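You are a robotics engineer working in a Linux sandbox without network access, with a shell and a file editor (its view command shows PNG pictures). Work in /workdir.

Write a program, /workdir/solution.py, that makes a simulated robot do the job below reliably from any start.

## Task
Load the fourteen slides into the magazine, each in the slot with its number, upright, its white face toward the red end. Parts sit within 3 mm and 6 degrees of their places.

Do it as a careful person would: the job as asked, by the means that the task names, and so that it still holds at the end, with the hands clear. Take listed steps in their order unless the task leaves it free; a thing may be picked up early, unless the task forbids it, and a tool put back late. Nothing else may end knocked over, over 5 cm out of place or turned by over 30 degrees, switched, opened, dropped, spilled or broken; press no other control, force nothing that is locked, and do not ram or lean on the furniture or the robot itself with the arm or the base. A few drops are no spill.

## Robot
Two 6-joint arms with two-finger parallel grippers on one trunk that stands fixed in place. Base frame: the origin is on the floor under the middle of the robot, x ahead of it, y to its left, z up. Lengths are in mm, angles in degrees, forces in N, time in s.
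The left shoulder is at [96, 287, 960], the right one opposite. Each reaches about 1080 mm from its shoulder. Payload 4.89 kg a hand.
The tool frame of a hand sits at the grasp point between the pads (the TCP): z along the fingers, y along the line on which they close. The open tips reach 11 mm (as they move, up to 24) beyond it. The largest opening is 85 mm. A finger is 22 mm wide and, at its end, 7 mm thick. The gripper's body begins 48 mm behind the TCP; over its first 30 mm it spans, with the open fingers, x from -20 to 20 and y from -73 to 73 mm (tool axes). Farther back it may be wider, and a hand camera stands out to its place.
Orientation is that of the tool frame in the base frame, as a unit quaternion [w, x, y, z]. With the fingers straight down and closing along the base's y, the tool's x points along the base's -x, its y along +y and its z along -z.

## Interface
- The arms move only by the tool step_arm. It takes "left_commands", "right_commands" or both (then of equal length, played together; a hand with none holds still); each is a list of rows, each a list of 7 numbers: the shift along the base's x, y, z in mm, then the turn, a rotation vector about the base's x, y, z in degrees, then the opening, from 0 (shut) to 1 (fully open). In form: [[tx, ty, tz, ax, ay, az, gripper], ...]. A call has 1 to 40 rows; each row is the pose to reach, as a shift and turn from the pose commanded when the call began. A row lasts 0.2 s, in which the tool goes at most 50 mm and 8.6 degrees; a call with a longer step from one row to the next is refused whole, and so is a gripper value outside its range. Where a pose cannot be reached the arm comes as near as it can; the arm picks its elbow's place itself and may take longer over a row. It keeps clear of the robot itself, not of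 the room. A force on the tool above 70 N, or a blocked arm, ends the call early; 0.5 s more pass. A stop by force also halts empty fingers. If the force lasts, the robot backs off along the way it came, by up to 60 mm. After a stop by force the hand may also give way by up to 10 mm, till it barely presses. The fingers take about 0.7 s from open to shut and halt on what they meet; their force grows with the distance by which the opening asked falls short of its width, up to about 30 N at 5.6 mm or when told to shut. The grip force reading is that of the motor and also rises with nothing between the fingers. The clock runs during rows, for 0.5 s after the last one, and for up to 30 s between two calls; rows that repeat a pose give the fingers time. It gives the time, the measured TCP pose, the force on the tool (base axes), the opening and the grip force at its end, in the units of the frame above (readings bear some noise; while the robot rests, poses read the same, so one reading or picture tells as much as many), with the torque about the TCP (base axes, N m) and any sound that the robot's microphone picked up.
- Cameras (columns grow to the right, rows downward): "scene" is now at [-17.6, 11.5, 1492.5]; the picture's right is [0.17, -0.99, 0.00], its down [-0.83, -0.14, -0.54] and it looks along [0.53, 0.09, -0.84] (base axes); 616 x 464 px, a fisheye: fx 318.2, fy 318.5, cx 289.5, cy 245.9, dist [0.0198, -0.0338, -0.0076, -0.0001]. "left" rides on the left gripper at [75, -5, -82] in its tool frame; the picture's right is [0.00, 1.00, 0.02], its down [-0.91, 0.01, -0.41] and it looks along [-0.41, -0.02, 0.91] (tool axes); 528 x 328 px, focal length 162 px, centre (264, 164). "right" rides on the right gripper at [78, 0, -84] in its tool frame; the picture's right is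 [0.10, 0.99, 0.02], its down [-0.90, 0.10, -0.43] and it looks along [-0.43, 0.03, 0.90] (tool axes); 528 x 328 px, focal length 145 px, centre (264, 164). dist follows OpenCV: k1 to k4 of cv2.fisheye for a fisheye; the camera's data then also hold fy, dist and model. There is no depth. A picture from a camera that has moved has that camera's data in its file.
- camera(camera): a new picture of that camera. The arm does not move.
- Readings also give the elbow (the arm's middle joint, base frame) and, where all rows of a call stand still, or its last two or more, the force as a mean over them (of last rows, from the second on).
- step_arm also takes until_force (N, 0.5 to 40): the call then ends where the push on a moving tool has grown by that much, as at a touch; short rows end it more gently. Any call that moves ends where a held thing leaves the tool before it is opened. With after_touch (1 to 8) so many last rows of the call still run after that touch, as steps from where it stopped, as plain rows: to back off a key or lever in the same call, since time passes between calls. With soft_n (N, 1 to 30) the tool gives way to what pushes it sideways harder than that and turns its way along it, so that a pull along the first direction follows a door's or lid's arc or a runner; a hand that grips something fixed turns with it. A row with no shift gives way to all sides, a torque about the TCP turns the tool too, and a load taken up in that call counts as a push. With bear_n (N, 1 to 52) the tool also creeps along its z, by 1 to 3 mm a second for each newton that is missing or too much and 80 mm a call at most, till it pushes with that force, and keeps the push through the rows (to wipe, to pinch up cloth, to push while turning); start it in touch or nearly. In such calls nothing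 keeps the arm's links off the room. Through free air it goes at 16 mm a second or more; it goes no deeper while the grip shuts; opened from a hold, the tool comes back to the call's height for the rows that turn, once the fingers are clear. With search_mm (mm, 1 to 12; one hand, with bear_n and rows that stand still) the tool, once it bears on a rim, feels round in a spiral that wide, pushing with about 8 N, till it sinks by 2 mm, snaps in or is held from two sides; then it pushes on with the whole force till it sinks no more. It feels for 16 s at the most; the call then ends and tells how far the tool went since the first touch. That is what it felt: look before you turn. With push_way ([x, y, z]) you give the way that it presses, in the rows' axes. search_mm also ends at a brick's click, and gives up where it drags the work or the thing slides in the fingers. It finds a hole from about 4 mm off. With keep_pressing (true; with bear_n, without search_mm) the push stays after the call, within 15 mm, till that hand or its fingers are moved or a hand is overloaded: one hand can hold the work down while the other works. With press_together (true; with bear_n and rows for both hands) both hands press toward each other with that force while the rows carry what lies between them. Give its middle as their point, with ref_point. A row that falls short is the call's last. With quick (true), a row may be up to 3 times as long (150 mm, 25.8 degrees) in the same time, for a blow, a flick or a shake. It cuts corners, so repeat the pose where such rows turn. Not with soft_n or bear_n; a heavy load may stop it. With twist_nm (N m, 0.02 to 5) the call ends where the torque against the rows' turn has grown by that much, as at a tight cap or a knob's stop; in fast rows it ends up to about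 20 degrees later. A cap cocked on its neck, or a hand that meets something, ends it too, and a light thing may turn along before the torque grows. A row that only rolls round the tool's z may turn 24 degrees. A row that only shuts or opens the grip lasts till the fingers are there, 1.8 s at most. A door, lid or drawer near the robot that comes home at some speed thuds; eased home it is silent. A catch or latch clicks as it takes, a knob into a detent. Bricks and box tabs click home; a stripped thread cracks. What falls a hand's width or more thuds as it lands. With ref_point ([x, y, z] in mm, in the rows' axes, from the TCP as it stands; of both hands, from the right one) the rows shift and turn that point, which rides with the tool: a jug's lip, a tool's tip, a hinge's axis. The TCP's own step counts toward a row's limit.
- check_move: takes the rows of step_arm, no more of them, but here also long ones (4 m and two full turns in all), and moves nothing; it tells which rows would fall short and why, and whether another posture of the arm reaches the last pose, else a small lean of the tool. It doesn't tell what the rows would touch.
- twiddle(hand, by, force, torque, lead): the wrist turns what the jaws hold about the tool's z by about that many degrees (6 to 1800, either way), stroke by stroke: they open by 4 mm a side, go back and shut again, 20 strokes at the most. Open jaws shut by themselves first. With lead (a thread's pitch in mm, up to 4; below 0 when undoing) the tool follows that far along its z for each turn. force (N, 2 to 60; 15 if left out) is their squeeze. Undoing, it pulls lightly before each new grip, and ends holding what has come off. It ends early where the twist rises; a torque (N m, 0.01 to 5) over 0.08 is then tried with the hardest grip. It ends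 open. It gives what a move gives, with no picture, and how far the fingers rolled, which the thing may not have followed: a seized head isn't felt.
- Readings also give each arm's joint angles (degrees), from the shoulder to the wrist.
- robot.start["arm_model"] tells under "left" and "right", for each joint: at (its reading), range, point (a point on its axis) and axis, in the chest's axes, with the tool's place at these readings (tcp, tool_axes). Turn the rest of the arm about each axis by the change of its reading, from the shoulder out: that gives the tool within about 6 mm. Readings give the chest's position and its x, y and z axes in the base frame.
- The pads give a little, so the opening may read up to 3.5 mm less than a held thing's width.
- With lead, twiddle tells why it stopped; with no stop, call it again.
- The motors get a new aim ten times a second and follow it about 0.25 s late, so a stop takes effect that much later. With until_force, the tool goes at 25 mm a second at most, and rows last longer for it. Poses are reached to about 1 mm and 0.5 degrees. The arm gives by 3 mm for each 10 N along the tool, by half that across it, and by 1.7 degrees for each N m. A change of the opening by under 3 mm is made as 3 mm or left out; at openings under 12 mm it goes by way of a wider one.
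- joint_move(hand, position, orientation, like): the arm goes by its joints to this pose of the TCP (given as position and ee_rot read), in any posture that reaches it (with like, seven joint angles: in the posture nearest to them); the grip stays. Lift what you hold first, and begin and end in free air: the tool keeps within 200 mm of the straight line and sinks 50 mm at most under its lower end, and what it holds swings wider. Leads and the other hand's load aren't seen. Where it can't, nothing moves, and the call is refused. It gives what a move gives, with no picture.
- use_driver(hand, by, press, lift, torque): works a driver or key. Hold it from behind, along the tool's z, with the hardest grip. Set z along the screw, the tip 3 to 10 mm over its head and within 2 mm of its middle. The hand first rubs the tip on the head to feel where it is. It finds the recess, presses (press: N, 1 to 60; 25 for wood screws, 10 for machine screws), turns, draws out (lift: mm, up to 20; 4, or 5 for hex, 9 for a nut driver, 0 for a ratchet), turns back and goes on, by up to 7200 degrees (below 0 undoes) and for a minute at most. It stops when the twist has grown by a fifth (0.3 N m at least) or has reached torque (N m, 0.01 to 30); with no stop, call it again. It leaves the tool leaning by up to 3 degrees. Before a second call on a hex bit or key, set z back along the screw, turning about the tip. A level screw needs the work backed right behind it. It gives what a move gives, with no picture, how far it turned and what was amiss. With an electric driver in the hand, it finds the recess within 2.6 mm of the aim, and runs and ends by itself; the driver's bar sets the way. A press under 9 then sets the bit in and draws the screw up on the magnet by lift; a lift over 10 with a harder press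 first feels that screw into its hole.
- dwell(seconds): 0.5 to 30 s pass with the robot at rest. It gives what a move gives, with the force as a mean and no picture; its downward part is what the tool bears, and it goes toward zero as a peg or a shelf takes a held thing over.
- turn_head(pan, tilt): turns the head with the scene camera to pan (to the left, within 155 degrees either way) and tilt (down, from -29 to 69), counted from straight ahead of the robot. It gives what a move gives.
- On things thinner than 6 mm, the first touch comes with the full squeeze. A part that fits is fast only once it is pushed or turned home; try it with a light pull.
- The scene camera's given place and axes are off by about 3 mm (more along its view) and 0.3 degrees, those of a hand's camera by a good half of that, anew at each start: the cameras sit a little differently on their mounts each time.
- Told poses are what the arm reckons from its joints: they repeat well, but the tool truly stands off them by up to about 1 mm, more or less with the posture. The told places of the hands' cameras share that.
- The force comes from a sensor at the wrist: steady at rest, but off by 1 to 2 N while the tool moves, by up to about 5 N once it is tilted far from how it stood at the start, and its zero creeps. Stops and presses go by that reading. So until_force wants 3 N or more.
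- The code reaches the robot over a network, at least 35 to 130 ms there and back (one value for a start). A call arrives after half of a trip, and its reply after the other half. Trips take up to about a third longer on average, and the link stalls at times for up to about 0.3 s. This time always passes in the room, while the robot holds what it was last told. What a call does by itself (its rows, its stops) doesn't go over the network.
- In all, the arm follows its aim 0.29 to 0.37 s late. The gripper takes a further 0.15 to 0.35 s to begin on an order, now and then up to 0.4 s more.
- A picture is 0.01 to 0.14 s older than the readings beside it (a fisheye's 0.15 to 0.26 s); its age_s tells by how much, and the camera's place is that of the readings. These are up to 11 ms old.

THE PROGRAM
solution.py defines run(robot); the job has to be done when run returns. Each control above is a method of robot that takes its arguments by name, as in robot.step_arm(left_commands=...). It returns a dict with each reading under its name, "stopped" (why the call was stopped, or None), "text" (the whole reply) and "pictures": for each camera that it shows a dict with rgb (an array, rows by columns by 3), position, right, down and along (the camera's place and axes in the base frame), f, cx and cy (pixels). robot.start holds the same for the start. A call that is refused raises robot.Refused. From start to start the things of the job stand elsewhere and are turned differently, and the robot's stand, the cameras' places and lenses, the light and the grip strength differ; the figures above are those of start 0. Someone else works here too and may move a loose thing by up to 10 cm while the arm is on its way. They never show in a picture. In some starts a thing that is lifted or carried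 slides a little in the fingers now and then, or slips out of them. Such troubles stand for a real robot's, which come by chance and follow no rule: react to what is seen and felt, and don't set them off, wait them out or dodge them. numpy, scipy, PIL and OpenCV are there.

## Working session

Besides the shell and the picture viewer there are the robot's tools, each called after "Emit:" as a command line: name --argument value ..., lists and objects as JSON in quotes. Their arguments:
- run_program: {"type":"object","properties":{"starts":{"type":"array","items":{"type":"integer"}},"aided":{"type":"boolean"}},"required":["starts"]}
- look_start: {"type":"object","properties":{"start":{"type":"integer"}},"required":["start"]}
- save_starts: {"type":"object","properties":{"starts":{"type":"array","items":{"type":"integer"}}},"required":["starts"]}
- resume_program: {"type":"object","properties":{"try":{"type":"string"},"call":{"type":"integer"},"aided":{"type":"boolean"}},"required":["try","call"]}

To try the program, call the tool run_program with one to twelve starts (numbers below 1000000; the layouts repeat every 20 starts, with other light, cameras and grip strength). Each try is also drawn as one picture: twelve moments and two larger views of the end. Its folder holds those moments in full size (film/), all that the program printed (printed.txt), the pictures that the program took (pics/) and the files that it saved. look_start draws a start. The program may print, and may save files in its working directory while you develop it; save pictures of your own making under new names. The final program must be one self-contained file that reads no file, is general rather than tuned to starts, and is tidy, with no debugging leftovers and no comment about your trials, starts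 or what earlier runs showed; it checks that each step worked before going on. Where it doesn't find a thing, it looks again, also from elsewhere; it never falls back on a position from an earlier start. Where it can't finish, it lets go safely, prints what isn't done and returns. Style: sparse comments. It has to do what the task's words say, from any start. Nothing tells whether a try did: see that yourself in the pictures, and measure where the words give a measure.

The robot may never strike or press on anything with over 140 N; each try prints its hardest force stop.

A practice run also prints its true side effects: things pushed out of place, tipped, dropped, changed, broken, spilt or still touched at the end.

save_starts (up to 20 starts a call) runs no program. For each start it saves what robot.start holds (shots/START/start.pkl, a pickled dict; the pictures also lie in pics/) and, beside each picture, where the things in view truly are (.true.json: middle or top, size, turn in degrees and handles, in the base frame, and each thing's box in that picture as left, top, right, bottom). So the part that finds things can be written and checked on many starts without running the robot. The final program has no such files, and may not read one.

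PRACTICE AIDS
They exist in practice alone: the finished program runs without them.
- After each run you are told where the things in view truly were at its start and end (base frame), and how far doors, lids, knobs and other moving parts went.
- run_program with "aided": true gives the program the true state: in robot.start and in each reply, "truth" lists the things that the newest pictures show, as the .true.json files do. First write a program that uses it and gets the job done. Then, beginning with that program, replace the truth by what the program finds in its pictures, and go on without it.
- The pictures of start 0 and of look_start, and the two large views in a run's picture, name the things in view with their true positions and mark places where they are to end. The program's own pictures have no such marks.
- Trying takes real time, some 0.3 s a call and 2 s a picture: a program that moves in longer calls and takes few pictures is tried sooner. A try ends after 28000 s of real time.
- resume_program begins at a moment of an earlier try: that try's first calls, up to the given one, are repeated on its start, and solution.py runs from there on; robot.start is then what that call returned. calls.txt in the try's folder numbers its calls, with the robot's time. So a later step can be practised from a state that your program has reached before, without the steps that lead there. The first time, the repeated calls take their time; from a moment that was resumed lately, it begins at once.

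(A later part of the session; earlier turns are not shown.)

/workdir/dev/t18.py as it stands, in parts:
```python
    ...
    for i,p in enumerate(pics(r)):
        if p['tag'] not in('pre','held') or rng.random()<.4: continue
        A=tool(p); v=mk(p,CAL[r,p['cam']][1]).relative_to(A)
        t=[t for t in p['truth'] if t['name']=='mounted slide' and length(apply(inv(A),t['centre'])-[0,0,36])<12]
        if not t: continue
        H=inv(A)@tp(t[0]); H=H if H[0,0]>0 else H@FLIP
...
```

View /workdir/m1.png

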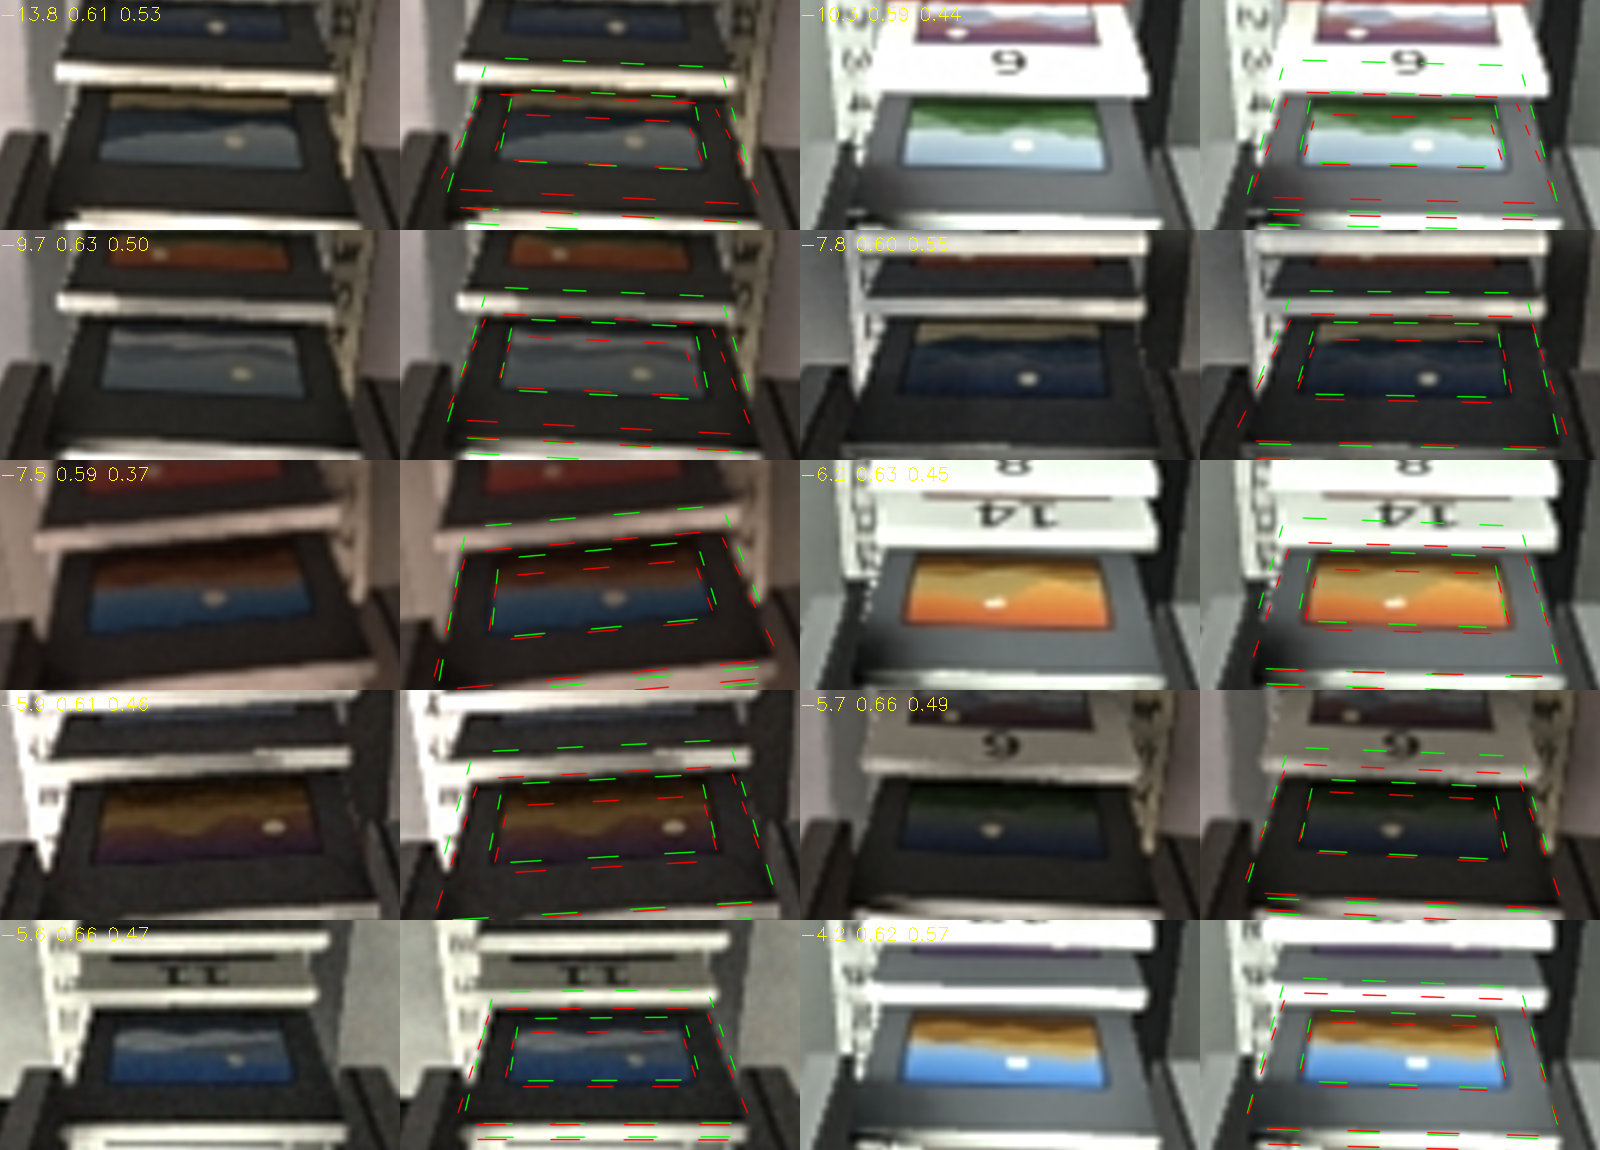

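```bash
cd /workdir && sed -i "s/        if not t: continue/        if not t or sum(u['name']=='mounted slide' and length(np.subtract(u['centre'],t[0]['centre']))<45 for u in p['truth'])>1: continue/; s/ or rng.random()<.4//" dev/t18.py && python dev/t18.py
```

```text
(0.04, 0.015, 0.03) (1, 0.4, 1, 0.5, 2, 0.5) 0.05930576125780741
0 [ 0.8  -0.36 -0.08  0.04] [0.08 0.94 0.95 1.02] [ 0.56 -4.79 -2.15 -5.09] [0.9  0.71 1.82 1.18]
1 [ 0.8  -0.18 -0.7  -0.29] [0.07 1.12 0.91 1.35] [ 0.59 -4.17 -3.05 -5.42] [0.89 1.88 1.56 0.67]
2 [ 0.8  -0.2  -0.42 -0.12] [0.07 1.   0.78 1.06] [ 0.57 -4.8  -2.13 -5.19] [0.89 0.74 1.33 0.72]
3 [ 0.8  -0.26 -0.32 -0.12] [0.07 1.06 1.15 1.04] [ 0.58 -4.69 -2.48 -5.05] [0.9  1.   2.82 0.79]
(0.04, 0.015, 0.03) (0.4, 0.4, 0.5, 0.5, 0.5, 0.5) 0.03327011068662008
0 [ 0.8  -0.39 -0.09 -0.04] [0.08 0.9  1.06 0.91] [ 0.59 -4.15 -2.3  -4.23] [0.89 0.85 1.92 1.76]
1 [ 0.8  -0.12 -0.77 -0.3 ] [0.07 0.97 0.97 1.14] [ 0.62 -3.19 -3.11 -4.53] [0.9  2.08 1.44 0.27]
2 [ 0.8  -0.12 -0.47 -0.09] [0.07 1.06 0.85 1.24] [ 0.59 -4.43 -2.22 -4.96] [0.89 1.16 1.17 1.03]
3 [ 0.8  -0.29 -0.37 -0.28] [0.07 1.01 1.16 1.04] [ 0.6  -3.8  -2.51 -4.06] [0.89 0.85 2.61 0.35]
(0.06, 0.03, 0.05) (0.4, 0.4, 0.5, 0.5, 0.5, 0.5) 0.033028225104014076
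0 [ 0.8  -0.35 -0.12  0.01] [0.08 0.89 1.05 0.86] [ 0.59 -4.15 -2.3  -4.23] [0.89 0.85 1.92 1.76]
1 [ 0.8   0.14 -0.77  0.  ] [0.08 0.5  0.98 0.21] [ 0.57 -0.79 -3.11 -0.49] [0.9  2.08 1.44 0.27]
2 [ 0.8  -0.09 -0.48 -0.04] [0.07 1.04 0.86 1.25] [ 0.59 -4.43 -2.22 -4.96] [0.89 1.16 1.17 1.03]
3 [ 0.8  -0.43 -0.48 -0.57] [0.07 1.54 0.94 1.97] [ 0.61 -7.42 -2.24 -9.94] [0.89 0.85 1.83 0.35]
(0.06, 0.02, 0.08) (0.4, 0.4, 0.5, 0.5, 0.5, 0.5) 0.03271645704905192
0 [ 0.8  -0.29 -0.03  0.11] [0.08 0.56 1.1  0.17] [ 0.55 -1.54 -2.3  -0.32] [0.89 0.85 1.92 0.42]
1 [ 0.8   0.08 -0.68  0.02] [0.08 0.35 0.88 0.2 ] [ 0.57 -0.79 -2.13 -0.49] [0.9  0.65 1.44 0.27]
2 [ 0.78 -0.39 -0.29 -0.41] [0.08 1.56 0.97 2.21] [ 0.59 -4.43 -2.22 -4.99] [0.88 2.12 2.89 4.93]
3 [ 0.79 -0.52 -0.52 -0.71] [0.08 2.49 1.04 3.18] [  0.54 -11.    -2.51 -14.06] [0.89 3.28 1.83 3.95]
```

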